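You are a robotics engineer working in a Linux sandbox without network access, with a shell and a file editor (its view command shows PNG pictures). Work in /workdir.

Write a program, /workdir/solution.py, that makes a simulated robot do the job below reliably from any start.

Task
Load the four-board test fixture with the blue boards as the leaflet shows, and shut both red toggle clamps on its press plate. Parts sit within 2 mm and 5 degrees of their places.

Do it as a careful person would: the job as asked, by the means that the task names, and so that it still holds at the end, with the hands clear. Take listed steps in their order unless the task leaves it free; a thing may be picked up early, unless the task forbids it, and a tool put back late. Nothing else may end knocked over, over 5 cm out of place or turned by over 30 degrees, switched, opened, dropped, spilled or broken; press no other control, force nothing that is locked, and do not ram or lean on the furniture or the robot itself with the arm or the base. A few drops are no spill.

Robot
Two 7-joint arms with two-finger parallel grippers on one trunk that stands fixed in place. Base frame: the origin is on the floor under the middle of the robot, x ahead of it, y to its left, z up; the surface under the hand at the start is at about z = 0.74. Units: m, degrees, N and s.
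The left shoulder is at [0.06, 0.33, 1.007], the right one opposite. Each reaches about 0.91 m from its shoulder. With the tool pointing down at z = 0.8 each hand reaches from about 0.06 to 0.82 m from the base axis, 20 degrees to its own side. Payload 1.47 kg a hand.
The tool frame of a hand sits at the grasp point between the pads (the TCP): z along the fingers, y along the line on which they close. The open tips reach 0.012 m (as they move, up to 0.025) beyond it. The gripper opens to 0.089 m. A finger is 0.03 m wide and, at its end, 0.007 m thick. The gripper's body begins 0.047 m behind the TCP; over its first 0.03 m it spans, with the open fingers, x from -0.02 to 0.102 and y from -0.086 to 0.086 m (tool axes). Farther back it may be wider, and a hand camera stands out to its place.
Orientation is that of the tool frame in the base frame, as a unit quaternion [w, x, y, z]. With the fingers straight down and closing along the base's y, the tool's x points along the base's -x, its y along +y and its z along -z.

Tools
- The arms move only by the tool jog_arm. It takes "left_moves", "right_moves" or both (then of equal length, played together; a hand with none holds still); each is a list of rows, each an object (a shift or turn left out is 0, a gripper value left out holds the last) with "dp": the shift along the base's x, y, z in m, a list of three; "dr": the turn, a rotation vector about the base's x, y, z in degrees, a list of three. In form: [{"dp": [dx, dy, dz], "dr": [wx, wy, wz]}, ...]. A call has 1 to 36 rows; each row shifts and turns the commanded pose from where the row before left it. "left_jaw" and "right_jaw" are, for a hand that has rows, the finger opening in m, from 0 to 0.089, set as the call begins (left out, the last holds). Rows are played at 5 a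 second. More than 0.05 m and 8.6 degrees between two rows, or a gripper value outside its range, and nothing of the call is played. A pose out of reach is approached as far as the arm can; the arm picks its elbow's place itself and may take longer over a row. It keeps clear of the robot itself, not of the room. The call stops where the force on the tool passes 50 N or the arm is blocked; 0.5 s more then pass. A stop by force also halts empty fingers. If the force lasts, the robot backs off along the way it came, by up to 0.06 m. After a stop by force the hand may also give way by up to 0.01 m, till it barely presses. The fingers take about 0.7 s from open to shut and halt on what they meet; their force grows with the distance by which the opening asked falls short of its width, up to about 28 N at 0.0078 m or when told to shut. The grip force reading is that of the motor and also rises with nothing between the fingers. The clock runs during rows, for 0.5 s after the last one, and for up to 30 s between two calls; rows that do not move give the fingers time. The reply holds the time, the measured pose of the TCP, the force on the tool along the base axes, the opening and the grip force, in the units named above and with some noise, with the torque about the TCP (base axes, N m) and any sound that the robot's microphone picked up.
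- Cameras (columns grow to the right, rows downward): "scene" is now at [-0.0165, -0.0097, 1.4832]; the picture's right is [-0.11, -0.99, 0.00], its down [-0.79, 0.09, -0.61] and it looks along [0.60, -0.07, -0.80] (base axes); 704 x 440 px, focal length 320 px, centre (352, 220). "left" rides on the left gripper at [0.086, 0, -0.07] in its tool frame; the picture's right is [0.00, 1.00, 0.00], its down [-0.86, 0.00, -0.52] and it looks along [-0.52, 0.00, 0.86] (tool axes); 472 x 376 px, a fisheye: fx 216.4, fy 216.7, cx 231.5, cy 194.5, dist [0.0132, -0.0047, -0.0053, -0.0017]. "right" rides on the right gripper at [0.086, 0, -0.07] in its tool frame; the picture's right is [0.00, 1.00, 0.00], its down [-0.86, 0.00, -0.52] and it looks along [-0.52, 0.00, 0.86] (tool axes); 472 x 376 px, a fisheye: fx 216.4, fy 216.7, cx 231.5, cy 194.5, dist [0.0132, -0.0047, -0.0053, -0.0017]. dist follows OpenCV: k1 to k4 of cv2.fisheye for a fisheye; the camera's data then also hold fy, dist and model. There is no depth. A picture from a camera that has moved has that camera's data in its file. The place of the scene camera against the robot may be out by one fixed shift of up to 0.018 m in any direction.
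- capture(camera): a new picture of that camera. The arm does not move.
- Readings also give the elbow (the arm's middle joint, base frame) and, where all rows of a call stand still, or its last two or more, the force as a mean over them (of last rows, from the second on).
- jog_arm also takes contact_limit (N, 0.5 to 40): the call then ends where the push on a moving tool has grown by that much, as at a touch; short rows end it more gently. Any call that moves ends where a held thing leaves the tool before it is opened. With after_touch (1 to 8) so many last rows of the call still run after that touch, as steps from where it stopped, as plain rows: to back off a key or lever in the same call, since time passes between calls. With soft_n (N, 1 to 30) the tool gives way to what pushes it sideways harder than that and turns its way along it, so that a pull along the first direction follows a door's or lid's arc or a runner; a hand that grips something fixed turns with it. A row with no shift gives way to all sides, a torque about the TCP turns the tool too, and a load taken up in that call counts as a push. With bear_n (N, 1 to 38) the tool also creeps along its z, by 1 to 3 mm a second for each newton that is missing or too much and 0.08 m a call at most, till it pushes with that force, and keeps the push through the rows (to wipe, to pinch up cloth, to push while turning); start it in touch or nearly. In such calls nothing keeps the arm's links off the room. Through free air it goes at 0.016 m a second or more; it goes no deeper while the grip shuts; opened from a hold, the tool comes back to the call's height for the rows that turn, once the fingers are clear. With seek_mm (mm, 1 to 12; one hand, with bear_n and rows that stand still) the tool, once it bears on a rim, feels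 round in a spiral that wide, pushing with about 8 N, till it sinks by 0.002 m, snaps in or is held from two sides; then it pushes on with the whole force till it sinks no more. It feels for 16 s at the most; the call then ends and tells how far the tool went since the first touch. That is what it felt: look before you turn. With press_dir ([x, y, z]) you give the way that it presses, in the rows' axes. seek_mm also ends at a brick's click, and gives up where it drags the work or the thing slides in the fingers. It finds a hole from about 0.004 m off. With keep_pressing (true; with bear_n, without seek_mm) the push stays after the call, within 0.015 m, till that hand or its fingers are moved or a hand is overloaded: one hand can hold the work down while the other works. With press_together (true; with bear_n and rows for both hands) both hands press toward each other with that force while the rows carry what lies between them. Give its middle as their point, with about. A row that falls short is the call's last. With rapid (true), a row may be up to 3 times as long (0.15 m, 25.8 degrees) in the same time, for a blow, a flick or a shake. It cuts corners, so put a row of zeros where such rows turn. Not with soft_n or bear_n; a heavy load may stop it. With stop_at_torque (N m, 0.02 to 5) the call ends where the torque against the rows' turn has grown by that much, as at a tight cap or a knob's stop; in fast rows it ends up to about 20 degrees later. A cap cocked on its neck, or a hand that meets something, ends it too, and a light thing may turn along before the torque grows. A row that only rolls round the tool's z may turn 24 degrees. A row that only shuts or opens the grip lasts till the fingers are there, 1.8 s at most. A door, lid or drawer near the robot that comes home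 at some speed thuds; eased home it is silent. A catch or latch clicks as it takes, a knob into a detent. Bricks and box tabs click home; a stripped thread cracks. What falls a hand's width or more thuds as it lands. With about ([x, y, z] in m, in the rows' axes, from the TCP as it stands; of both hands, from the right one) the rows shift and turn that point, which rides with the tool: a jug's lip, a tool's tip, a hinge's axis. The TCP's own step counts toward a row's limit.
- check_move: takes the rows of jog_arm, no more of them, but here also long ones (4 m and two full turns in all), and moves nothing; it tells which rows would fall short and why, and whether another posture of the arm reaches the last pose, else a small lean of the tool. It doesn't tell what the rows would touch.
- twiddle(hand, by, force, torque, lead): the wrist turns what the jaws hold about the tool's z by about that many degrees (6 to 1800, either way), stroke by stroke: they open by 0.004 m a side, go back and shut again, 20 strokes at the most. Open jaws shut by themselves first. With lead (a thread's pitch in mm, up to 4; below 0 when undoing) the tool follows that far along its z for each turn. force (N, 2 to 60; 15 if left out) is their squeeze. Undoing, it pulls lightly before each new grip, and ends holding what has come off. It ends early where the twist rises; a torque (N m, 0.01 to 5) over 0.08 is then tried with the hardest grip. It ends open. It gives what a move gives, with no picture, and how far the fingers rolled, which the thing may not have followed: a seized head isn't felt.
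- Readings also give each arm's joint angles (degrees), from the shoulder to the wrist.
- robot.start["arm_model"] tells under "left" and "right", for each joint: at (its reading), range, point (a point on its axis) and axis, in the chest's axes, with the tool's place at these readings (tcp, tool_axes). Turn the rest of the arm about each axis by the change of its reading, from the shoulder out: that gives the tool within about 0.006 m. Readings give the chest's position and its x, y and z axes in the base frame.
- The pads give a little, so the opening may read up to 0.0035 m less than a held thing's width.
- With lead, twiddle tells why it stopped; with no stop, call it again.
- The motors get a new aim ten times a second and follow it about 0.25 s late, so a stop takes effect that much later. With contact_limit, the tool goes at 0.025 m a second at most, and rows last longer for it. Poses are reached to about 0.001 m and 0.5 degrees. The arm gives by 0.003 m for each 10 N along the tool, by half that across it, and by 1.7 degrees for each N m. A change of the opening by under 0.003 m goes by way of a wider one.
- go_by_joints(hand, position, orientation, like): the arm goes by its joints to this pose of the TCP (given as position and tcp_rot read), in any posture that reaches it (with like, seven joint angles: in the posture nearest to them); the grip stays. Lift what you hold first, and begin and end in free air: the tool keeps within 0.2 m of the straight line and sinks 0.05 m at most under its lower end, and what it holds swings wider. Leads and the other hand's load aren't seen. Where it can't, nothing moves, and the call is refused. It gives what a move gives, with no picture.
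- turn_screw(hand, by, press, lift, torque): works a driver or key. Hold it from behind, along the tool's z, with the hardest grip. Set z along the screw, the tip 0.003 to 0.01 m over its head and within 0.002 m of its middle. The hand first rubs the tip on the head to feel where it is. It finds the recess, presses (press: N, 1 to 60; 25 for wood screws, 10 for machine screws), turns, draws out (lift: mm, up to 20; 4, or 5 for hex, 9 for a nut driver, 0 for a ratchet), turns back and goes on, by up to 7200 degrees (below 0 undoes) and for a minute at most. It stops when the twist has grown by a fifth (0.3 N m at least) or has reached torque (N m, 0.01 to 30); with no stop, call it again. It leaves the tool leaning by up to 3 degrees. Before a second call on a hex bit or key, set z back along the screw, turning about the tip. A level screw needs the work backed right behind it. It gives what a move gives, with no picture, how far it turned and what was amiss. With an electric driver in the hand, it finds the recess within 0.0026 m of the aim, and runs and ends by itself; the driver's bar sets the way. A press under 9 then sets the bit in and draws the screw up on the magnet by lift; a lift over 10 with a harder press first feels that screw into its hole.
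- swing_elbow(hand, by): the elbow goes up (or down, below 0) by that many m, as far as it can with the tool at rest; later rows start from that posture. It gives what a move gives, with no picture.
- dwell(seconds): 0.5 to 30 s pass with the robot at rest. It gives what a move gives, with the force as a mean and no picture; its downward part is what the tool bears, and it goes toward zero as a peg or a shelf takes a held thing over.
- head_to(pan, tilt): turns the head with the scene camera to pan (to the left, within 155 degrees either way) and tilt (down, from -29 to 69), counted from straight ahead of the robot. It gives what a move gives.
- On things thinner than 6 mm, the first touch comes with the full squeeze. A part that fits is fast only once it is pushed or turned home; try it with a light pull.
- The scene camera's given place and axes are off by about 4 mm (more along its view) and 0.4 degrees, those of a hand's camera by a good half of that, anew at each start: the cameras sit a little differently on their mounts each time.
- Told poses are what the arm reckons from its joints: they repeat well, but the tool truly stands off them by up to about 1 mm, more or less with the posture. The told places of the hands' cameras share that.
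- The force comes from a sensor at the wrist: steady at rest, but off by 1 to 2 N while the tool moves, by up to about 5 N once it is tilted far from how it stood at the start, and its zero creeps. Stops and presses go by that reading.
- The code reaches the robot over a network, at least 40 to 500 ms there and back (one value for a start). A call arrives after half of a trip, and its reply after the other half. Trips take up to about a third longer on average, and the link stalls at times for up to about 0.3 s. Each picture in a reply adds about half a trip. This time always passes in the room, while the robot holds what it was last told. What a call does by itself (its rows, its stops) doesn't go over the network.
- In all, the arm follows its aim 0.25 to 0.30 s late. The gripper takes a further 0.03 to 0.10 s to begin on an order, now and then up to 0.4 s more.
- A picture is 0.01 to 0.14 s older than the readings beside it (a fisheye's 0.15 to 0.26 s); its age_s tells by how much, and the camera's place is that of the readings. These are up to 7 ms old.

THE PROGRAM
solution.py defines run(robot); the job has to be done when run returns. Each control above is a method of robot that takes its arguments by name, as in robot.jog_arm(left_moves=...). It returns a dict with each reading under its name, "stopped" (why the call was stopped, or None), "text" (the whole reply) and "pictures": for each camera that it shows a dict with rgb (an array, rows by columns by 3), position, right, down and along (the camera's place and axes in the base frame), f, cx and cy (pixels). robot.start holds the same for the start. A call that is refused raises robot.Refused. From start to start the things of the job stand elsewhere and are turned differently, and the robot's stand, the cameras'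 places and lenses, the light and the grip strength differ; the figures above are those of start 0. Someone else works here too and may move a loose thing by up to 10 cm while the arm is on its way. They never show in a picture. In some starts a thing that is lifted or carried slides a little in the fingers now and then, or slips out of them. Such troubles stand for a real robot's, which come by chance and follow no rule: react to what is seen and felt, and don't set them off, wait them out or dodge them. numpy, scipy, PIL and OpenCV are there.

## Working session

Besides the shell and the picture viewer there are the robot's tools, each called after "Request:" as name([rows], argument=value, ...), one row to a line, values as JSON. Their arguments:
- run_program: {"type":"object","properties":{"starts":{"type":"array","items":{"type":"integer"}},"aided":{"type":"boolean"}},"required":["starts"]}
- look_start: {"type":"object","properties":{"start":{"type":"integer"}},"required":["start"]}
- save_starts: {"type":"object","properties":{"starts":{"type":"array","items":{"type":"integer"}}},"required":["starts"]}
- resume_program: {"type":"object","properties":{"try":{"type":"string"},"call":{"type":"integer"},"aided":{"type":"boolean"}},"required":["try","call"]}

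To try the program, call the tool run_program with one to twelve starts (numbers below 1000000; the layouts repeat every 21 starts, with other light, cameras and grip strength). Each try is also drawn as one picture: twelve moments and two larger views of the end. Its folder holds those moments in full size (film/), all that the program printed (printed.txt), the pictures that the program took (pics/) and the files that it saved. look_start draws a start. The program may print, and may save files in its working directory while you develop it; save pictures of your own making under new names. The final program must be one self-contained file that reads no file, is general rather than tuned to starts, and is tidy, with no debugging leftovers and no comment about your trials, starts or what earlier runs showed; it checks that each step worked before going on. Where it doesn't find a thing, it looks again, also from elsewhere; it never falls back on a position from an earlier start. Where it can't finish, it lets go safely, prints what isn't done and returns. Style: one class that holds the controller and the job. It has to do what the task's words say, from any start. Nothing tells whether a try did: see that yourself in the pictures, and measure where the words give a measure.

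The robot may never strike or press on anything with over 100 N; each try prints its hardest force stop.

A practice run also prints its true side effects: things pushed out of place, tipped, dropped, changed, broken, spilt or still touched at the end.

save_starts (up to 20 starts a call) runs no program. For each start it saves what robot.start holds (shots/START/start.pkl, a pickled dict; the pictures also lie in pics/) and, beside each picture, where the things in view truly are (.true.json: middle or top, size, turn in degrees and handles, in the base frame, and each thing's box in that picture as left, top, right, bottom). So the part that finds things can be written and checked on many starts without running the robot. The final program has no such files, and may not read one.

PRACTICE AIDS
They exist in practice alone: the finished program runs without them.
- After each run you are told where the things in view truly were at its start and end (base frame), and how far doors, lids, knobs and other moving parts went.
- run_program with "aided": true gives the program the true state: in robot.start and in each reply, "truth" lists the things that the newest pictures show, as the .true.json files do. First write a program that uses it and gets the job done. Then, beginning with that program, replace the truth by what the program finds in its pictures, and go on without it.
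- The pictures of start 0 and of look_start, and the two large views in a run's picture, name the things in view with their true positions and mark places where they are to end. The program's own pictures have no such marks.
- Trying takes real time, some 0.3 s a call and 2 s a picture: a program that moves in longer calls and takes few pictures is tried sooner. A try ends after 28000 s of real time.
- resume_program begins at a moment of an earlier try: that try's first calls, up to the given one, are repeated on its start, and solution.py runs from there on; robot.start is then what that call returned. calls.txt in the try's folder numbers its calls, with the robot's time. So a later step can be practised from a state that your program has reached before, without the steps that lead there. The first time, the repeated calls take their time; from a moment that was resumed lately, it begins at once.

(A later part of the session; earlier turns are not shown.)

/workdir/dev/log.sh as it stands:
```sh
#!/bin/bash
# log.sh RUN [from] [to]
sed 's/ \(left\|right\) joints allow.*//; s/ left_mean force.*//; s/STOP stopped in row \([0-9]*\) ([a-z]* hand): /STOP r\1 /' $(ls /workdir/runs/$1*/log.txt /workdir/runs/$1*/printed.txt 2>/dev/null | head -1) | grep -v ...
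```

Request:
run_program(starts=[42,44,46,52,55,57], aided=true)

```text
start 42: the program ran to its end; ended at 577 s after 165 calls; force stops 0; side effects: none; picture: runs/017_start42/film.png
truly, at the start (base frame, m): guide post middle [0.758, -0.325, 0.78], turned 90.0 degrees; guide post middle [0.758, -0.375, 0.78], turned 90.0 degrees; probe nest middle [0.572, 0.298, 0.752], turned 142.0 degrees; timer board middle [0.369, -0.109, 0.749], turned -90.0 degrees; timer board middle [0.356, -0.209, 0.749], turned -170.0 degrees; timer board middle [0.349, -0.004, 0.749], turned 110.0 degrees; timer board middle [0.474, -0.047, 0.757], turned -132.0 degrees; press plate middle [0.579, -0.439, 0.772], turned -96.0 degrees; second clamp bar middle [0.638, -0.188, 0.871], turned to 88.0 degrees (shut 0.0, open 88.0); second toggle clamp middle [0.638, -0.227, 0.854], turned to 58.0 degrees (shut 0.0, open 58.0); first clamp bar middle [0.638, 0.088, 0.871], turned to 88.0 degrees (shut 0.0, open 88.0); first toggle clamp middle [0.638, 0.128, 0.854], turned to 58.0 degrees (shut 0.0, open 58.0)
truly, at the end (base frame, m): guide post middle [0.733, 0.043, 0.745], turned -170.0 degrees; guide post middle [0.69, 0.056, 0.8], turned 165.0 degrees; probe nest middle [0.572, 0.298, 0.752], turned 142.0 degrees; timer board middle [0.369, -0.109, 0.749], turned -90.0 degrees; timer board middle [0.356, -0.209, 0.749], turned -170.0 degrees; timer board middle [0.349, -0.004, 0.749], turned 110.0 degrees; timer board middle [0.474, -0.047, 0.757], turned -132.0 degrees; press plate middle [0.579, -0.439, 0.772], turned -96.0 degrees; second toggle clamp middle [0.638, -0.227, 0.854], turned to 58.0 degrees (shut 0.0, open 58.0); second clamp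 bar middle [0.638, -0.188, 0.871], turned to 88.0 degrees (shut 0.0, open 88.0); first toggle clamp middle [0.638, 0.128, 0.854], turned to 58.0 degrees (shut 0.0, open 58.0); first clamp bar middle [0.638, 0.088, 0.871], turned to 88.0 degrees (shut 0.0, open 88.0)
truly, parts that move: second clamp bar turns from 0 (shut) to 88 (open) degrees: 88 at the start, 88 to 88 on the way, 88 at the end; second toggle clamp turns from 0 (shut) to 58 (open) degrees: 58 at the start, 58 to 58 on the way, 58 at the end; first clamp bar turns from 0 (shut) to 88 (open) degrees: 88 at the start, 88 to 88 on the way, 88 at the end; first toggle clamp turns from 0 (shut) to 58 (open) degrees: 58 at the start, 58 to 58 on the way, 58 at the end
#33 DROP [-121.5   42.    35.9] yaw -89.15 lean 14.30
#33 Trouble: injected drop.
#76 Trouble: there is no way to grasp the guide post.
#97 Trouble: there is no way to grasp the guide post.
#119 Trouble: there is no way to grasp the guide post.
#141 Trouble: there is no way to grasp the guide post.
#164 Trouble: there is no way to grasp the guide post.
#165 Not done: guide post not in place; probe nest not in place; board not in place; press plate not in place; left clamp not shut; right clamp not shut
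#165 cpu 131.653170354

start 44: the program ran to its end; ended at 427 s after 148 calls; force stops 0; side effects: none; picture: runs/017_start44/film.png
truly, at the start (base frame, m): guide post middle [0.808, -0.325, 0.78], turned 90.0 degrees; guide post middle [0.808, -0.375, 0.78], turned 90.0 degrees; probe nest middle [0.59, 0.299, 0.752], turned -6.0 degrees; timer board middle [0.432, 0.156, 0.749], turned 12.0 degrees; timer board middle [0.496, 0.055, 0.754], turned 59.0 degrees; timer board middle [0.734, -0.294, 0.749], turned 21.0 degrees; timer board middle [0.428, -0.067, 0.749], turned -7.0 degrees; press plate middle [0.537, -0.403, 0.772], turned 58.0 degrees; first clamp bar middle [0.688, 0.088, 0.871], turned to 88.0 degrees (shut 0.0, open 88.0); first toggle clamp middle [0.688, 0.128, 0.854], turned to 58.0 degrees (shut 0.0, open 58.0); second clamp bar middle [0.688, -0.188, 0.871], turned to 88.0 degrees (shut 0.0, open 88.0); second toggle clamp middle [0.688, -0.227, 0.854], turned to 58.0 degrees (shut 0.0, open 58.0)
truly, at the end (base frame, m): guide post middle [0.74, -0.156, 0.8], turned -54.0 degrees; guide post middle [0.74, 0.056, 0.8], turned 94.0 degrees; probe nest middle [0.59, 0.299, 0.752], turned -6.0 degrees; timer board middle [0.432, 0.156, 0.749], turned 12.0 degrees; timer board middle [0.496, 0.055, 0.754], turned 59.0 degrees; timer board middle [0.734, -0.294, 0.749], turned 21.0 degrees; timer board middle [0.428, -0.067, 0.749], turned -7.0 degrees; press plate middle [0.537, -0.403, 0.772], turned 58.0 degrees; second clamp bar middle [0.688, -0.188, 0.871], turned to 88.0 degrees (shut 0.0, open 88.0); second toggle clamp middle [0.688, -0.227, 0.854], turned to 58.0 degrees (shut 0.0, open 58.0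); leaflet middle [0.915, -0.037, 0.873], turned -89.0 degrees; first clamp bar middle [0.688, 0.088, 0.871], turned to 88.0 degrees (shut 0.0, open 88.0); first toggle clamp middle [0.688, 0.128, 0.854], turned to 58.0 degrees (shut 0.0, open 58.0)
truly, parts that move: first clamp bar turns from 0 (shut) to 88 (open) degrees: 88 at the start, 88 to 88 on the way, 88 at the end; first toggle clamp turns from 0 (shut) to 58 (open) degrees: 58 at the start, 58 to 58 on the way, 58 at the end; second clamp bar turns from 0 (shut) to 88 (open) degrees: 88 at the start, 88 to 88 on the way, 88 at the end; second toggle clamp turns from 0 (shut) to 58 (open) degrees: 58 at the start, 58 to 58 on the way, 58 at the end
#37 DROP [314.6  74.6  53.6] yaw -60.06 lean 17.77
#37 Trouble: injected drop.
#87 DROP [87.7 47.3 36.2] yaw -89.29 lean 16.15
#87 Trouble: injected drop.
#148 The fixture is loaded and both clamps are shut.
#148 cpu 132.9796052

start 46: the program ran to its end; ended at 433 s after 173 calls; force stops 0; side effects: none; picture: runs/017_start46/film.png
truly, at the start (base frame, m): guide post middle [0.758, -0.325, 0.78], turned 90.0 degrees; guide post middle [0.758, -0.375, 0.78], turned 90.0 degrees; probe nest middle [0.588, 0.299, 0.752], turned 147.0 degrees; timer board middle [0.489, 0.007, 0.758], turned -92.0 degrees; timer board middle [0.318, -0.091, 0.749], turned -91.0 degrees; timer board middle [0.482, -0.079, 0.758], turned -15.0 degrees; timer board middle [0.668, -0.293, 0.749], turned 10.0 degrees; press plate middle [0.597, -0.453, 0.772], turned 170.0 degrees; first clamp bar middle [0.638, 0.088, 0.871], turned to 88.0 degrees (shut 0.0, open 88.0); first toggle clamp middle [0.638, 0.128, 0.854], turned to 58.0 degrees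 (shut 0.0, open 58.0)
truly, at the end (base frame, m): guide post middle [0.69, -0.156, 0.8], turned -63.0 degrees; probe nest middle [0.588, 0.299, 0.752], turned 147.0 degrees; timer board middle [0.489, 0.007, 0.758], turned -92.0 degrees; timer board middle [0.318, -0.091, 0.749], turned -91.0 degrees; timer board middle [0.482, -0.079, 0.758], turned -15.0 degrees; timer board middle [0.668, -0.293, 0.749], turned 10.0 degrees; press plate middle [0.597, -0.453, 0.772], turned 170.0 degrees; second clamp bar middle [0.638, -0.188, 0.871], turned to 88.0 degrees (shut 0.0, open 88.0); second toggle clamp middle [0.638, -0.227, 0.854], turned to 58.0 degrees (shut 0.0, open 58.0); leaflet middle [0.848, -0.029, 0.873], turned -91.0 degrees
truly, parts that move: first clamp bar turns from 0 (shut) to 88 (open) degrees: 88 at the start, 88 to 88 on the way, 88 at the end; first toggle clamp turns from 0 (shut) to 58 (open) degrees: 58 at the start, 58 to 58 on the way, 58 at the end; second toggle clamp turns from 0 (shut) to 58 (open) degrees: 58 at the start, 58 to 58 on the way, 58 at the end; second clamp bar turns from 0 (shut) to 88 (open) degrees: 88 at the start, 88 to 88 on the way, 88 at the end
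#32 DROP [88.4 58.5 36.1] yaw -89.49 lean 13.84
#32 Trouble: injected drop.
#93 Trouble: the right hand has no clear way.
#173 The fixture is loaded and both clamps are shut.
#173 cpu 78.87320829

start 52: the program ran to its end; ended at 449 s after 191 calls; force stops 0; side effects: none; picture: runs/017_start52/film.png
truly, at the start (base frame, m): guide post middle [0.758, -0.175, 0.78], turned 90.0 degrees; guide post middle [0.758, -0.225, 0.78], turned 90.0 degrees; probe nest middle [0.679, 0.496, 0.752], turned -51.0 degrees; timer board middle [0.377, 0.184, 0.749], turned 159.0 degrees; timer board middle [0.476, 0.353, 0.749], turned -14.0 degrees; timer board middle [0.517, 0.047, 0.755], turned -90.0 degrees; timer board middle [0.475, 0.163, 0.757], turned 114.0 degrees; press plate middle [0.542, -0.226, 0.772], turned -29.0 degrees; first toggle clamp middle [0.638, 0.278, 0.854], turned to 58.0 degrees (shut 0.0, open 58.0); first clamp bar middle [0.638, 0.238, 0.871], turned to 88.0 degrees (shut 0.0, open 88.0); second clamp bar middle [0.638, -0.038, 0.871], turned to 88.0 degrees (shut 0.0, open 88.0); second toggle clamp middle [0.638, -0.077, 0.854], turned to 58.0 degrees (shut 0.0, open 58.0)
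truly, at the end (base frame, m): guide post middle [0.69, 0.206, 0.8], turned 167.0 degrees; guide post middle [0.69, -0.006, 0.8], turned -147.0 degrees; probe nest middle [0.679, 0.496, 0.752], turned -51.0 degrees; timer board middle [0.377, 0.184, 0.749], turned 159.0 degrees; timer board middle [0.517, 0.047, 0.755], turned -90.0 degrees; timer board middle [0.475, 0.163, 0.757], turned 114.0 degrees; press plate middle [0.537, -0.229, 0.772], turned -30.0 degrees; second clamp bar middle [0.638, -0.038, 0.871], turned to 88.0 degrees (shut 0.0, open 88.0); second toggle clamp middle [0.638, -0.077, 0.854], turned to 58.0 degrees (shut 0.0, open 58.0); leaflet middle [0.855, 0.11, 0.873], turned -86.0 degrees; first clamp bar middle [0.638, 0.238, 0.871], turned to 88.0 degrees (shut 0.0, open 88.0); first toggle clamp middle [0.638, 0.278, 0.854], turned to 58.0 degrees (shut 0.0, open 58.0)
truly, parts that move: first toggle clamp turns from 0 (shut) to 58 (open) degrees: 58 at the start, 58 to 58 on the way, 58 at the end; first clamp bar turns from 0 (shut) to 88 (open) degrees: 88 at the start, 88 to 88 on the way, 88 at the end; second clamp bar turns from 0 (shut) to 88 (open) degrees: 88 at the start, 88 to 88 on the way, 88 at the end; second toggle clamp turns from 0 (shut) to 58 (open) degrees: 58 at the start, 58 to 58 on the way, 58 at the end
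#37 DROP [-67.5  60.6  32.4] yaw -14.83 lean 0.23
#37 Trouble: injected drop.
#94 DROP [327.5 131.3  34.7] yaw -120.07 lean 10.05
#94 Trouble: injected drop.
#191 The fixture is loaded and both clamps are shut.
#191 cpu 57.608743295

start 55: the program ran to its end; ended at 308 s after 112 calls; force stops 0; side effects: none; picture: runs/017_start55/film.png
truly, at the start (base frame, m): guide post middle [0.758, -0.325, 0.78], turned 90.0 degrees; guide post middle [0.758, -0.375, 0.78], turned 90.0 degrees; probe nest middle [0.649, 0.328, 0.752], turned -10.0 degrees; timer board middle [0.369, -0.008, 0.749], turned 162.0 degrees; timer board middle [0.493, -0.137, 0.758], turned 11.0 degrees; timer board middle [0.462, -0.23, 0.755], turned -10.0 degrees; timer board middle [0.396, -0.151, 0.749], turned -89.0 degrees; press plate middle [0.542, -0.428, 0.772], turned 62.0 degrees; first clamp bar middle [0.638, 0.088, 0.871], turned to 88.0 degrees (shut 0.0, open 88.0); first toggle clamp middle [0.638, 0.128, 0.854], turned to 58.0 degrees (shut 0.0, open 58.0); second clamp bar middle [0.638, -0.188, 0.871], turned to 88.0 degrees (shut 0.0, open 88.0); second toggle clamp middle [0.638, -0.227, 0.854], turned to 58.0 degrees (shut 0.0, open 58.0)
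truly, at the end (base frame, m): guide post middle [0.69, -0.156, 0.8], turned -132.0 degrees; guide post middle [0.69, 0.056, 0.8], turned 149.0 degrees; probe nest middle [0.649, 0.328, 0.752], turned -10.0 degrees; timer board middle [0.369, -0.008, 0.749], turned 162.0 degrees; timer board middle [0.493, -0.137, 0.758], turned 11.0 degrees; timer board middle [0.462, -0.23, 0.755], turned -10.0 degrees; timer board middle [0.396, -0.151, 0.749], turned -89.0 degrees; press plate middle [0.542, -0.428, 0.772], turned 62.0 degrees; second clamp bar middle [0.638, -0.188, 0.871], turned to 88.0 degrees (shut 0.0, open 88.0); second toggle clamp middle [0.638, -0.227, 0.854], turned to 58.0 degrees (shut 0.0, open 58.0); leaflet middle [0.86, -0.017, 0.873], turned -90.0 degrees; first toggle clamp middle [0.638, 0.128, 0.854], turned to 58.0 degrees (shut 0.0, open 58.0)
truly, parts that move: first clamp bar turns from 0 (shut) to 88 (open) degrees: 88 at the start, 88 to 88 on the way, 88 at the end; first toggle clamp turns from 0 (shut) to 58 (open) degrees: 58 at the start, 58 to 58 on the way, 58 at the end; second clamp bar turns from 0 (shut) to 88 (open) degrees: 88 at the start, 88 to 88 on the way, 88 at the end; second toggle clamp turns from 0 (shut) to 58 (open) degrees: 58 at the start, 58 to 58 on the way, 58 at the end
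#33 DROP [-23.4  61.6  35.5] yaw -91.08 lean 15.88
#33 Trouble: injected drop.
#112 The fixture is loaded and both clamps are shut.
#112 cpu 46.598560703

start 57: the program ran to its end; ended at 535 s after 214 calls; force stops 0; side effects: none; picture: runs/017_start57/film.png
truly, at the start (base frame, m): guide post middle [0.808, -0.275, 0.78], turned 90.0 degrees; guide post middle [0.808, -0.325, 0.78], turned 90.0 degrees; probe nest middle [0.549, 0.376, 0.752], turned 114.0 degrees; timer board middle [0.498, 0.117, 0.754], turned -122.0 degrees; timer board middle [0.719, 0.242, 0.749], turned -61.0 degrees; timer board middle [0.549, -0.136, 0.758], turned 14.0 degrees; timer board middle [0.421, -0.107, 0.749], turned -119.0 degrees; press plate middle [0.477, -0.309, 0.772], turned 161.0 degrees; second clamp bar middle [0.688, -0.138, 0.871], turned to 88.0 degrees (shut 0.0, open 88.0); second toggle clamp middle [0.688, -0.177, 0.854], turned to 58.0 degrees (shut 0.0, open 58.0); first clamp bar middle [0.688, 0.138, 0.871], turned to 88.0 degrees (shut 0.0, open 88.0); first toggle clamp middle [0.688, 0.178, 0.854], turned to 58.0 degrees (shut 0.0, open 58.0)
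truly, at the end (base frame, m): guide post middle [0.74, 0.106, 0.8], turned 120.0 degrees; guide post middle [0.479, 0.067, 0.745], turned 96.0 degrees; probe nest middle [0.549, 0.376, 0.752], turned 114.0 degrees; timer board middle [0.498, 0.117, 0.754], turned -122.0 degrees; timer board middle [0.719, 0.242, 0.749], turned -61.0 degrees; timer board middle [0.549, -0.136, 0.758], turned 14.0 degrees; timer board middle [0.421, -0.107, 0.749], turned -119.0 degrees; press plate middle [0.477, -0.309, 0.772], turned 161.0 degrees; first toggle clamp middle [0.688, 0.178, 0.854], turned to 58.0 degrees (shut 0.0, open 58.0); second toggle clamp middle [0.688, -0.177, 0.854], turned to 58.0 degrees (shut 0.0, open 58.0); first clamp bar middle [0.688, 0.138, 0.871], turned to 88.0 degrees (shut 0.0, open 88.0); second clamp bar middle [0.688, -0.138, 0.871], turned to 88.0 degrees (shut 0.0, open 88.0)
truly, parts that move: second clamp bar turns from 0 (shut) to 88 (open) degrees: 88 at the start, 88 to 88 on the way, 88 at the end; second toggle clamp turns from 0 (shut) to 58 (open) degrees: 58 at the start, 58 to 58 on the way, 58 at the end; first clamp bar turns from 0 (shut) to 88 (open) degrees: 88 at the start, 88 to 88 on the way, 88 at the end; first toggle clamp turns from 0 (shut) to 58 (open) degrees: 58 at the start, 58 to 58 on the way, 58 at the end
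#32 DROP [70.8 40.5 67.3] yaw 151.35 lean 14.45
#32 Trouble: injected drop.
#56 Trouble: the guide post slipped out of the fingers.
#147 Trouble: the guide post does not go home.
#163 DROP [ -67.1 -171.8   84.9] yaw -23.17 lean 10.14
#163 Trouble: injected drop.
#208 Trouble: the right hand did not get there: it fell short.
#212 Trouble: the right hand did not get there: it fell short.
#214 Not done: guide post not in place; probe nest not in place; board not in place; press plate not in place; left clamp not shut; right clamp not shut
#214 cpu 55.147982525
```

```bash
cd /workdir; W=175 dev/log.sh 017_start57 48 60 | grep -v picture; echo ...; W=175 dev/log.sh 017_start57 76 100 | grep -v picture | grep -v TRUTH | head -60
```

```text
 #48 t151.5 jog r r36 {'right_jaw': 0.089} -> [586.5 -57.7 901.9] w88.8 F[0.3, 0.1, 0.2]
 #49 t155.8 jog r r18 {'right_jaw': 0.089} -> [700.2 -59.1 884. ] w88.8 F[-0.1, 0.2, 0.1]
 TRUTH guide post [0.808, -0.275, 0.78] 90.0 0
 TRUTH guide post [0.732, -0.075, 0.818] 108.0 0
 #51 t163.9 jog r r31 {'right_jaw': 0.089} -> [670.3 -56.8 884.6] w88.8 F[-0.1, 0.2, 0.2]
 TRUTH guide post [0.808, -0.275, 0.78] 90.0 0
 TRUTH guide post [0.732, -0.075, 0.818] 108.0 0
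 fit guide post v[17, 18, 19] q0.71 n191 [732.5 -75.6 782.4] yaw -0.00 lean 1.11 moved [1.9 2.8 0.4] [ 1. -0.4 -0. ]
NOTED [ 0.7322 -0.0763 0.8185] way [0. 0. 1.]
== inspect (call 52)
== install guide post (call 52)
== pick guide post (call 52)
 #53 t169.6 jog r r14 {'right_jaw': 0.026} -> [728.1 -70.7 899. ] w26.4 F[-0.2, 0.2, 0.2]
 #54 t172.7 jog r r12 {'contact_limit': 6} -> [727.9 -71.6 854.2] w26.4 F[-0.1, 0.2, 0.0]
 #55 t174.3 jog r r2 {'right_jaw': 0} -> [727.9 -71.6 854.4] w10.0 F[0.1, 0.2, 0.2]
 #56 t177.4 jog r r11 {'contact_limit': 20} -> [728.4 -71.7 899.3] w0.0 F[-0.1, 0.3, -0.2] STOP r11 the held thing left the tool; the commanded pose is now the measured one st
Trouble: the guide post slipped out of the fingers.
== search_post (call 56)
 #57 t185.3 jog r r35 {'right_jaw': 0.089} -> [ 742.8 -215.5 899.7] w88.8 F[-0.1, 0.3, 0.1]
 TRUTH guide post [0.808, -0.275, 0.78] 90.0 0
 TRUTH guide post [0.731, -0.075, 0.818] 101.0 0
 #59 t191.8 jog r r27 {'right_jaw': 0.089} -> [ 752.9 -333.6 867.4] w88.8 F[0.0, 0.1, 0.0]
 TRUTH guide post [0.808, -0.275, 0.78] 90.0 0
 TRUTH guide post [0.731, -0.075, 0.818] 101.0 0
...
 #76 t250.5 jog r r14 {'right_jaw': 0.026} -> [728.2 -71.7 899. ] w25.6 F[-0.2, 0.4, 0.0]
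 #77 t253.6 jog r r12 {'contact_limit': 6} -> [727.8 -71.8 854.2] w25.6 F[0.0, 0.4, 0.1]
 #78 t255.2 jog r r2 {'right_jaw': 0} -> [727.7 -71.8 854.3] w9.6 F[-0.1, 0.4, 0.2]
 #79 t258.1 jog r r11 {'contact_limit': 20} -> [728.2 -71.7 899.3] w9.6 F[-0.4, 0.4, -0.6]
== place guide post (call 79)
 #80 t263.4 jog r r22 {} -> [740.7 99.3 884.3] w9.6 F[-0.2, 0.4, -0.7]
 fit fixture v[29] q0.97 n31 [688.7 0.1 782. ] yaw -90.19 lean 0.00 moved [-1. -0.4 0. ] [-0. 0. 0.]
 #82 t265.7 jog r r6 {'contact_limit': 8} -> [740.4 99.4 869.7] w9.6 F[-0.2, 0.4, -0.4]
 fit fixture v[30] q0.93 n27 [688.7 0.1 782. ] yaw -90.17 lean 0.00 moved [-1. -0.4 0. ] [-0. -0. 0.1]
 #84 t267.2 jog r r2 {'contact_limit': 8} -> [740.4 99.4 869.8] w9.6 F[-0.1, 0.3, -0.4]
 #85 t272.7 jog r r30 {'contact_limit': 8} -> [740.4 99.6 850.2] w10.0 F[-0.5, 0.6, 0.3] STOP r24 the force on the tool changed by as much as was asked; the commanded pose now
== held_by_bush (call 86)
 #87 t274.2 jog r r2 {} -> [740.2 99.7 853.4] w10.0 F[-0.5, 0.3, -0.7]
 #88 t276.1 jog r r6 {'contact_limit': 4} -> [742.6 99.3 853.3] w10.0 F[-4.3, 0.5, -0.1]
 #89 t277.4 jog r r3 {} -> [741.1 98.8 853.2] w10.0 F[-0.2, 0.7, 0.0]
 #90 t278.8 jog r r3 {} -> [739.8 99.1 870.3] w10.0 F[-0.3, 0.4, -0.9]
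 fit fixture v[32] q0.83 n25 [688.8 0.2 782.1] yaw -90.20 lean 0.01 moved [-1.1 -0.3 0.1] [-0. 0. 0.]
 #92 t280.3 jog r r2 {'contact_limit': 8} -> [739.8 99.2 870.2] w10.0 F[-0.2, 0.5, -0.7]
 #93 t285.8 jog r r30 {'contact_limit': 8} -> [740.1 99.5 850.3] w10.0 F[-0.5, 0.3, 0.8] STOP r24 the force on the tool changed by as much as was asked; the commanded pose now
== held_by_bush (call 94)
 #95 t287.2 jog r r2 {} -> [740. 98.7 853. ] w10.0 F[-0.3, 0.5, -0.6]
 #96 t289.2 jog r r6 {'contact_limit': 4} -> [741.8 98.4 852.6] w10.0 F[-3.8, 0.3, -0.8]
 #97 t290.5 jog r r3 {} -> [740.5 98.5 853.1] w10.0 F[0.0, 0.6, -1.2]
 #98 t291.9 jog r r3 {} -> [740.1 98.7 870.2] w10.0 F[-0.3, 0.3, -0.7]
 fit fixture v[34] q0.80 n24 [688.7 0. 782.1] yaw -90.20 lean 0.01 moved [-1. -0.3 0.1] [-0. 0. 0.]
 #100 t293.3 jog r r2 {'contact_limit': 8} -> [739. 97.5 870.2] w10.0 F[-0.1, 0.4, -0.8]
```

```bash
cd /workdir; W=175 dev/log.sh 017_start57 180 214 | grep -v picture | grep -v TRUTH; grep -n "    plan" runs/017_start57/log.txt | cut -c1-170 | tail -5
```

```text
 #180 t461.2 jog r r2 {'right_jaw': 0.089} -> [463.7 65.5 816.3] w88.8 F[-0.3, 0.5, -0.5]
 #182 t467.8 jog r r22 {'right_jaw': 0.089} -> [489.8 64.3 858.3] w88.8 F[-0.3, 0.4, -0.4]
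 fit guide post v[53, 54, 55] q0.49 n131 [516.9 63.6 747.5] yaw 1.01 lean 93.70 moved [-2.5 -3.4 3.2] [-2. 3.7 -0. ]
NOTED [0.4805 0.0623 0.745 ] way [-1. -0.04 -0. ]
== inspect (call 183)
== install guide post (call 183)
== pick guide post (call 183)
 #184 t476.1 jog r r26 {'right_jaw': 0.026} -> [ 803.2 -281.7 862.4] w25.6 F[-0.4, 0.3, -0.2]
 #185 t479.3 jog r r12 {'contact_limit': 6} -> [ 804.1 -280.9 817.2] w25.6 F[-0.3, 0.3, -0.2]
 #186 t480.6 jog r r2 {'right_jaw': 0} -> [ 804.2 -281.2 817.3] w10.0 F[-0.4, 0.4, -0.1]
 #187 t483.4 jog r r10 {'contact_limit': 20} -> [ 804.1 -281.2 862.3] w10.0 F[-0.1, 0.4, -0.7]
== place guide post (call 187)
 #188 t491.5 jog r r36 {} -> [753.2 29. 886.8] w10.0 F[-0.3, 0.4, -1.2]
 #189 t494.4 jog r r11 {} -> [741.7 96.5 884.6] w10.0 F[-0.4, 0.2, -0.5]
 fit fixture v[56] q0.97 n35 [688.9 -0.5 782. ] yaw -90.17 lean 0.01 moved [-0.5 -0.2 0. ] [0. 0. 0.1]
 #191 t496.7 jog r r6 {'contact_limit': 8} -> [741.5 98. 870.4] w10.0 F[-0.3, 0.4, -0.5]
 fit fixture v[57] q0.97 n28 [688.6 -0.2 782.1] yaw -90.21 lean 0.01 moved [-0.8 -0.5 0.1] [-0. 0. 0.]
 #193 t498.2 jog r r2 {'contact_limit': 8} -> [741.5 98. 870.3] w10.0 F[-0.3, 0.3, -0.6]
 #194 t503.1 jog r r30 {'contact_limit': 8} -> [741.8 98.4 855.4] w10.0 F[-0.3, 0.2, 0.6] STOP r21 the force on the tool changed by as much as was asked; the commanded pose no
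== held_by_bush (call 195)
 #196 t504.5 jog r r2 {} -> [740.7 98.2 858.3] w10.0 F[-0.2, 0.3, -0.7]
 #197 t506.4 jog r r6 {'contact_limit': 4} -> [744.7 97.3 857.8] w10.0 F[-0.4, 0.4, -0.6]
 #198 t507.8 jog r r3 {} -> [741.2 98.3 857.9] w10.0 F[-0.3, 0.3, -0.7]
 #199 t509.1 jog r r3 {} -> [739.1 98.3 869.9] w10.0 F[-0.4, 0.5, -0.8]
 fit fixture v[59] q1.00 n34 [688.8 0.1 782.2] yaw -90.24 lean 0.02 moved [-1.1 -0.3 0.2] [-0. 0. -0.]
 #201 t510.6 jog r r2 {'contact_limit': 8} -> [739.1 98.4 869.9] w10.0 F[-0.3, 0.5, -0.9]
 #202 t517.3 jog r r30 {'contact_limit': 8} -> [739.5 99. 837.2] w10.0 F[-0.8, 2.6, 2.6]
== release (call 203)
 #204 t519.0 jog r r2 {'right_jaw': 0.026} -> [739.6 98.6 835.3] w25.6 F[-0.3, 0.2, -0.3]
 #205 t520.9 jog r r5 {} -> [754.1 97.8 880.3] w25.6 F[-0.4, 0.2, -0.3]
 fit guide post v[61] q0.86 n24 [739.9 104.6 764.5] yaw -90.23 lean 0.01 moved [ 0.2 -1.6 0. ] [ 0. 0. -0.]
== install guide post (call 206)
== pick guide post (call 206)
 #207 t522.6 swi r r0 {'hand': 'right', 'by': 0.15} -> [754.1 97.8 880.3] w25.6 F[-0.4, 0.3, -0.2] right hand out of reach, approached as far as the arm can=row 1
 #208 t524.1 jog r r1 {'right_jaw': 0.028} -> [753.9 97. 890. ] w27.6 F[-0.3, 0.4, -0.3] right hand out of reach, approached as far as the arm can=row 1 (row 1: the arm is str
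Trouble: the right hand did not get there: it fell short.
== inspect (call 208)
== install guide post (call 208)
== pick guide post (call 208)
 #209 t525.9 swi r r0 {'hand': 'right', 'by': 0.15} -> [753.9 96.9 890. ] w27.6 F[-0.3, 0.4, -0.3] right hand out of reach, approached as far as the arm can=row 1
 #210 t527.0 jog r r1 {'right_jaw': 0.028} -> [751.7 96. 917.6] w27.6 F[-0.3, 0.3, 0.1]
 #211 t528.1 swi r r0 {'hand': 'right', 'by': 0.15} -> [751.9 96.1 916.9] w27.6 F[-0.4, 0.2, -0.3] right hand out of reach, approached as far as the arm can=row 1
 #212 t529.0 jog r r1 {'right_jaw': 0.028} -> [751.9 96.1 917. ] w27.6 F[-0.4, 0.3, -0.5] right hand out of reach, approached as far as the arm can=row 1 (row 1: the arm is st
Trouble: the right hand did not get there: it fell short.
 #213 t530.2 swi r r0 {'hand': 'right', 'by': 0.15} -> [751.9 96. 917. ] w27.6 F[-0.3, 0.3, -0.3] right hand out of reach, approached as far as the arm can=row 1
 #214 t535.1 jog r r20 {'right_jaw': 0.089} -> [ 339.5 -349.8 1058.5] w88.3 F[-0.2, 0.6, -0.3]
Not done: guide post not in place; probe nest not in place; board not in place; press plate not in place; left clamp not shut; right clamp not shut
cpu 55.147982525
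422:    plan guide post at [450.2  60.2 754. ] yaw -104.53 lean 0.51: left cost 1.03 lean 6/6 w 0.01 goal 0 0.7s
500:    plan guide post at [ 808.7 -276.5  745. ] yaw 89.92 lean 0.05: right cost 1.60 lean 36/36 w 0.01 goal 0 0.4s
501:    plan guide post at [517.   63.6 745. ] yaw -87.99 lean 90.00: right cost 5.65 lean 45/45 w 0.01 goal 0 0.3s
561:    plan guide post at [517.   63.6 745. ] yaw -87.99 lean 90.00: right cost 5.87 lean 45/45 w 0.01 goal 0 0.3s
568:    plan guide post at [517.   63.6 745. ] yaw -87.99 lean 90.00: right cost 5.87 lean 45/45 w 0.01 goal 0 0.3s
```

```bash
cd /workdir; grep -E "^  #(20[2-9]|21[0-4]) " runs/017_start57/log.txt | sed 's/ left joints allow.*//; s/  */ /g' | cut -c1-330; grep -E "^  #(9[0-4]) " runs/017_start46/log.txt | sed 's/ left joints allow.*//; s/  */ /g' | cut -c1-200; grep -B8 -A3 "no clear way" runs/017_start46/log.txt | cut -c1-160
```

```text
 #202 t517.3 jog r r30 {'contact_limit': 8} -> [739.5 99. 837.2] w10.0 F[-0.8, 2.6, 2.6] j[ 18 67 19 47 14 45 -60]
 #203 picture v60 right
 #204 t519.0 jog r r2 {'right_jaw': 0.026} -> [739.6 98.6 835.3] w25.6 F[-0.3, 0.2, -0.3] j[ 18 67 19 47 14 45 -61]
 #205 t520.9 jog r r5 {} -> [754.1 97.8 880.3] w25.6 F[-0.4, 0.2, -0.3] j[ 22 76 19 23 12 60 -56]
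 #206 picture v61 right
 #207 t522.6 swi r r0 {'hand': 'right', 'by': 0.15} -> [754.1 97.8 880.3] w25.6 F[-0.4, 0.3, -0.2] j[ 22 76 19 23 12 60 -56] right hand out of reach, approached as far as the arm can=row 1
 #208 t524.1 jog r r1 {'right_jaw': 0.028} -> [753.9 97. 890. ] w27.6 F[-0.3, 0.4, -0.3] j[ 22 78 19 18 11 62 -55] right hand out of reach, approached as far as the arm can=row 1 (row 1: the arm is stretched; short by 0.022 m and 0.0 degrees)
 #209 t525.9 swi r r0 {'hand': 'right', 'by': 0.15} -> [753.9 96.9 890. ] w27.6 F[-0.3, 0.4, -0.3] j[ 22 78 19 18 11 62 -55] right hand out of reach, approached as far as the arm can=row 1
 #210 t527.0 jog r r1 {'right_jaw': 0.028} -> [751.7 96. 917.6] w27.6 F[-0.3, 0.3, 0.1] j[ 22 74 19 22 11 62 -54]
 #211 t528.1 swi r r0 {'hand': 'right', 'by': 0.15} -> [751.9 96.1 916.9] w27.6 F[-0.4, 0.2, -0.3] j[ 22 74 19 22 11 62 -54] right hand out of reach, approached as far as the arm can=row 1
 #212 t529.0 jog r r1 {'right_jaw': 0.028} -> [751.9 96.1 917. ] w27.6 F[-0.4, 0.3, -0.5] j[ 22 74 19 22 11 62 -54] right hand out of reach, approached as far as the arm can=row 1 (row 1: the arm is stretched; short by 0.028 m and 0.0 degrees)
 #213 t530.2 swi r r0 {'hand': 'right', 'by': 0.15} -> [751.9 96. 917. ] w27.6 F[-0.3, 0.3, -0.3] j[ 21 73 19 23 11 62 -55] right hand out of reach, approached as far as the arm can=row 1
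 #214 t535.1 jog r r20 {'right_jaw': 0.089} -> [ 339.5 -349.8 1058.5] w88.3 F[-0.2, 0.6, -0.3] j[ -4 -39 0 136 0 84 -4]
 #90 t305.9 jog r r12 {'contact_limit': 6} -> [426.5 11.4 771.1] w27.5 F[0.7, -0.8, -0.3] j[ 5 62 43 76 -9 90 -136]
 #91 t307.5 jog r r2 {'right_jaw': 0} -> [426.4 11.4 771.3] w10.1 F[0.8, -0.7, 0.1] j[ 4 61 43 77 -9 89 -136]
 #92 t310.3 jog r r10 {'contact_limit': 20} -> [426.8 11.6 816.1] w10.1 F[0.7, -0.7, -0.4] j[ 4 58 44 76 -7 93 -134]
 #93 picture v27 right
 #94 t319.5 jog r r12 {'contact_limit': 5} -> [427.4 12.2 771.2] w10.1 F[0.9, -0.5, 1.0] j[ 5 62 43 76 -9 90 -136] STOP stopped in row 12 (right hand): the force on the tool changed by as much as was 
      off [-0.   0.5 -0.1] [-0.1  0.1 -0. ]
== look_at_post_end (call 92)
      TRUTH guide post [0.399, 0.01, 0.79] -87.0 90
      TRUTH guide post [0.69, 0.056, 0.8] -104.0 0
  #93 picture v27 right
      fit guide post v[27] q0.65 n31 [365.    8.7 791.6] yaw 146.11 lean 90.29 moved [ 0.   0.2 14.5] [0.3 0.  0. ]
      fit guide post v[27] q0.81 n38 [434.9  13.3 791.2] yaw 145.83 lean 89.71 moved [  0.    0.1 -11.5] [0.2 0.  0. ]
== place guide post (call 93)
Trouble: the right hand has no clear way.
== put_down (call 93)
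  #94 t319.5 jog r r12 {'contact_limit': 5} -> [427.4  12.2 771.2] w10.1 F[0.9, -0.5, 1.0] j[   5   62   43   76   -9   90 -136] STOP stopped in row 12 (right h
== release (call 94)
```

```bash
cd /workdir; for r in 011_start19 011_start31; do echo == $r; ls runs/$r | head -3; awk '/== place/{p=1} /== release|Trouble/{if(p)print; p=0} p' runs/$r/printed.txt | grep -E '== place|fit (board|probe nest|press plate)|Trouble|STOP' | sed 's/ left joints allow.*//; s/  */ /g' | cut -c1-140 | head -70; done
```

```text
== 011_start19
calls.txt
film
film.png
== 011_start31
calls.txt
film
film.png
```

```bash
cd /workdir; for r in 011_start19 011_start31; do echo == $r; awk '/== pick/{p=1} /== release|Trouble/{if(p)print; p=0} p' runs/$r/log.txt | grep -E '== pick|== place|fit (board|probe nest|press plate)|Trouble|STOP' | sed 's/ left joints allow.*//; s/  */ /g; s/j\[[-0-9 ]*\]//' | awk '/fit/{ if (match($0,/moved \[[^]]*\]/)) { s=substr($0,RSTART+7,RLENGTH-8); n=split(s,a," "); if (a[1]^2+a[2]^2+a[3]^2<4) next } } {print}' | cut -c1-150 | head -70; done
```

```text
== 011_start19
== pick guide post (call 18)
== place guide post (call 24)
== pick guide post (call 34)
== place guide post (call 39)
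== pick probe nest (call 49)
== place probe nest (call 55)
 #56 t152.6 jog l r36 {} -> [483.2 411.6 856.6] w0.0 F[0.7, -2.0, 1.1]  STOP stopped in row 14 (left hand): the held thing left the tool; the commande
Trouble: the probe nest slipped out of the fingers.
== pick probe nest (call 58)
== place probe nest (call 63)
== pick board (call 73)
 fit board v[23] q0.91 n166 [400.8 -64.9 738.7] yaw -107.79 lean 0.18 moved [ 1. 0.6 -1.7] [ 1.1 0.6 -1.9]
== place board (call 78)
 #79 t213.9 jog l r26 {} -> [476.5 -2.1 866.8] w0.0 F[1.2, 1.8, -0.6]  STOP stopped in row 11 (left hand): the held thing left the tool; the commanded
Trouble: the board slipped out of the fingers.
== pick board (call 83)
== place board (call 88)
== pick board (call 98)
 fit board v[31] q0.91 n155 [354.7 166.8 739.1] yaw 62.24 lean 0.36 moved [-2.2 1.7 -1.7] [-2.2 0.4 0.9]
== place board (call 103)
== pick board (call 113)
 fit board v[36] q0.79 n135 [509.1 13.7 748.1] yaw -79.95 lean 18.83 moved [-0.3 1.2 3.1] [ 0.3 2.5 -1.1]
== place board (call 118)
== pick board (call 130)
 fit board v[42] q0.90 n170 [479.6 192.2 747.8] yaw 83.70 lean 19.56 moved [-0.5 -8.1 8.3] [-3.2 -6.6 1.4]
== place board (call 135)
 fit board v[43] q0.80 n74 [669.1 46.8 812.3] yaw -89.70 lean 3.49 moved [-3.2 0.5 -0. ] [-1.1 2.5 0.5]
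== pick press plate (call 147)
== place press plate (call 154)
== 011_start31
== pick guide post (call 18)
== place guide post (call 25)
== pick guide post (call 35)
== place guide post (call 40)
== pick probe nest (call 50)
 fit probe nest v[16] q0.92 n306 [679.8 495.4 739.8] yaw -51.81 lean 0.21 moved [-2.7 0.5 -0.3] [-0.3 -0.1 -0.1]
== place probe nest (call 56)
 #57 t149.3 jog l r36 {} -> [678.7 496. 950.6] w0.0 F[0.5, 1.0, -0.3]  STOP stopped in row 10 (left hand): the held thing left the tool; the commanded
Trouble: the probe nest slipped out of the fingers.
== pick probe nest (call 59)
 fit probe nest v[18] q0.11 n38 [682.7 500.3 738.2] yaw 129.03 lean 2.73 moved [-0. -6.3 -1.1] [ 2.2 -1.7 -0. ]
Trouble: the probe nest is no longer where it was.
== pick probe nest (call 61)
 fit probe nest v[19] q0.95 n335 [754.9 483.4 739.7] yaw -51.38 lean 0.15 moved [12.9 11.9 -0. ] [ 0.1 0. -0.6]
== pick probe nest (call 63)
 #68 t169.9 jog l r11 {'contact_limit': 20} -> [754.8 483.6 815.8] w0.0 F[0.0, -0.2, 0.1]  STOP stopped in row 11 (left hand): the held thing left the
Trouble: the probe nest slipped out of the fingers.
== pick probe nest (call 70)
== place probe nest (call 75)
== pick board (call 86)
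 fit board v[27] q0.91 n157 [475.8 352.4 738.6] yaw -14.49 lean 0.80 moved [-2.6 -0.9 -1.3] [-1.4 -0.5 -0.1]
== place board (call 91)
== pick board (call 101)
 fit board v[32] q0.95 n168 [478.3 162.6 747.5] yaw 113.59 lean 13.55 moved [-1.9 -3.2 3.9] [-6.2 1.5 -1.8]
== place board (call 106)
 fit board v[33] q0.89 n89 [670.8 45.8 810.6] yaw -90.62 lean 1.95 moved [ 0.8 0.7 -2.7] [-1.8 -1.3 -0.2]
== pick board (call 116)
 fit board v[37] q0.81 n158 [375.9 183. 738.7] yaw 158.27 lean 0.31 moved [ 3.1 2.5 -3.4] [ 0.5 0.9 -0.3]
== place board (call 121)
== pick board (call 131)
== place board (call 136)
== pick press plate (call 148)
== place press plate (call 154)
```

```bash
cd /workdir; W=120 dev/log.sh 017_start57 84 162 | grep -E "STOP|==|Trouble|'contact_limit': 4" | grep -v held_by | cut -c1-100; W=175 dev/log.sh 017_start57 140 150 | grep TRUTH; W=120 dev/log.sh 015_start53 100 195 | grep -E "STOP|==|Trouble" | grep -v held_by | cut -c1-100
```

```text
 #85 t272.7 jog r r30 {'contact_limit': 8} -> [740.4 99.6 850.2] w10.0 F[-0.5, 0.6, 0.3] STOP r24 th
 #88 t276.1 jog r r6 {'contact_limit': 4} -> [742.6 99.3 853.3] w10.0 F[-4.3, 0.5, -0.1]
 #93 t285.8 jog r r30 {'contact_limit': 8} -> [740.1 99.5 850.3] w10.0 F[-0.5, 0.3, 0.8] STOP r24 th
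 #96 t289.2 jog r r6 {'contact_limit': 4} -> [741.8 98.4 852.6] w10.0 F[-3.8, 0.3, -0.8]
 #101 t298.7 jog r r30 {'contact_limit': 8} -> [739.6 98. 850.6] w10.0 F[-0.4, 0.7, 1.0] STOP r23 th
 #104 t302.1 jog r r6 {'contact_limit': 4} -> [741.7 97. 853.4] w10.0 F[-3.5, 1.3, 0.0]
 #109 t308.9 jog r r30 {'contact_limit': 8} -> [740.4 99.3 868.3] w10.0 F[-0.1, 0.1, 0.2] STOP r10 t
 #112 t312.1 jog r r5 {'contact_limit': 4} -> [744. 98.2 871.1] w10.0 F[-0.2, 0.4, -0.8]
 #117 t318.6 jog r r30 {'contact_limit': 8} -> [742.4 98.3 868.3] w10.0 F[-0.2, 0.1, 0.4] STOP r9 th
 #120 t321.8 jog r r5 {'contact_limit': 4} -> [745. 98.1 871.2] w10.0 F[-0.3, 0.1, -0.8]
 #125 t328.3 jog r r30 {'contact_limit': 8} -> [737.9 100.4 868.4] w10.0 F[-0.4, 0.2, 0.6] STOP r9 t
 #128 t331.8 jog r r6 {'contact_limit': 4} -> [740.9 99.1 870.9] w10.0 F[-0.2, 0.2, -0.7]
 #133 t338.3 jog r r30 {'contact_limit': 8} -> [739.9 97. 868.1] w10.0 F[0.2, 0.0, 0.4] STOP r9 the 
 #136 t341.6 jog r r6 {'contact_limit': 4} -> [743.1 95.7 871. ] w10.0 F[-0.2, 0.3, -0.8]
 #141 t348.5 jog r r30 {'contact_limit': 8} -> [740.9 101.3 868.2] w10.0 F[-0.4, 0.1, 0.3] STOP r10 
 #144 t351.8 jog r r6 {'contact_limit': 4} -> [743.5 100.5 871. ] w10.0 F[-0.6, 0.3, -0.7]
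Trouble: the guide post does not go home.
== put_down (call 147)
== lay (call 147)
 #152 t372.4 jog r r10 {'contact_limit': 5} -> [448.2 55. 826.3] w10.0 F[-0.1, 0.3, -0.2] STOP r7 th
== release (call 152)
== inspect (call 154)
== install guide post (call 154)
== pick guide post (call 154)
 TRUTH guide post [0.808, -0.275, 0.78] 90.0 0
 TRUTH guide post [0.74, 0.109, 0.819] -137.0 3
 TRUTH guide post [0.808, -0.275, 0.78] 90.0 0
 TRUTH guide post [0.448, 0.061, 0.787] -137.0 2
 #106 t263.6 jog r r13 {'contact_limit': 12} -> [687. 152.2 852. ] w9.9 F[-0.1, -0.7, -0.1] STOP r13
 #114 t275.0 jog r r13 {'contact_limit': 12} -> [690.2 154.4 851.1] w9.9 F[0.0, -0.3, 0.0] STOP r13 
Trouble: the guide post does not go home.
== put_down (call 176)
== lay (call 176)
== release (call 181)
== inspect (call 183)
== install guide post (call 183)
== pick guide post (call 183)
Trouble: the fingers missed the guide post.
== search_post (call 193)
```

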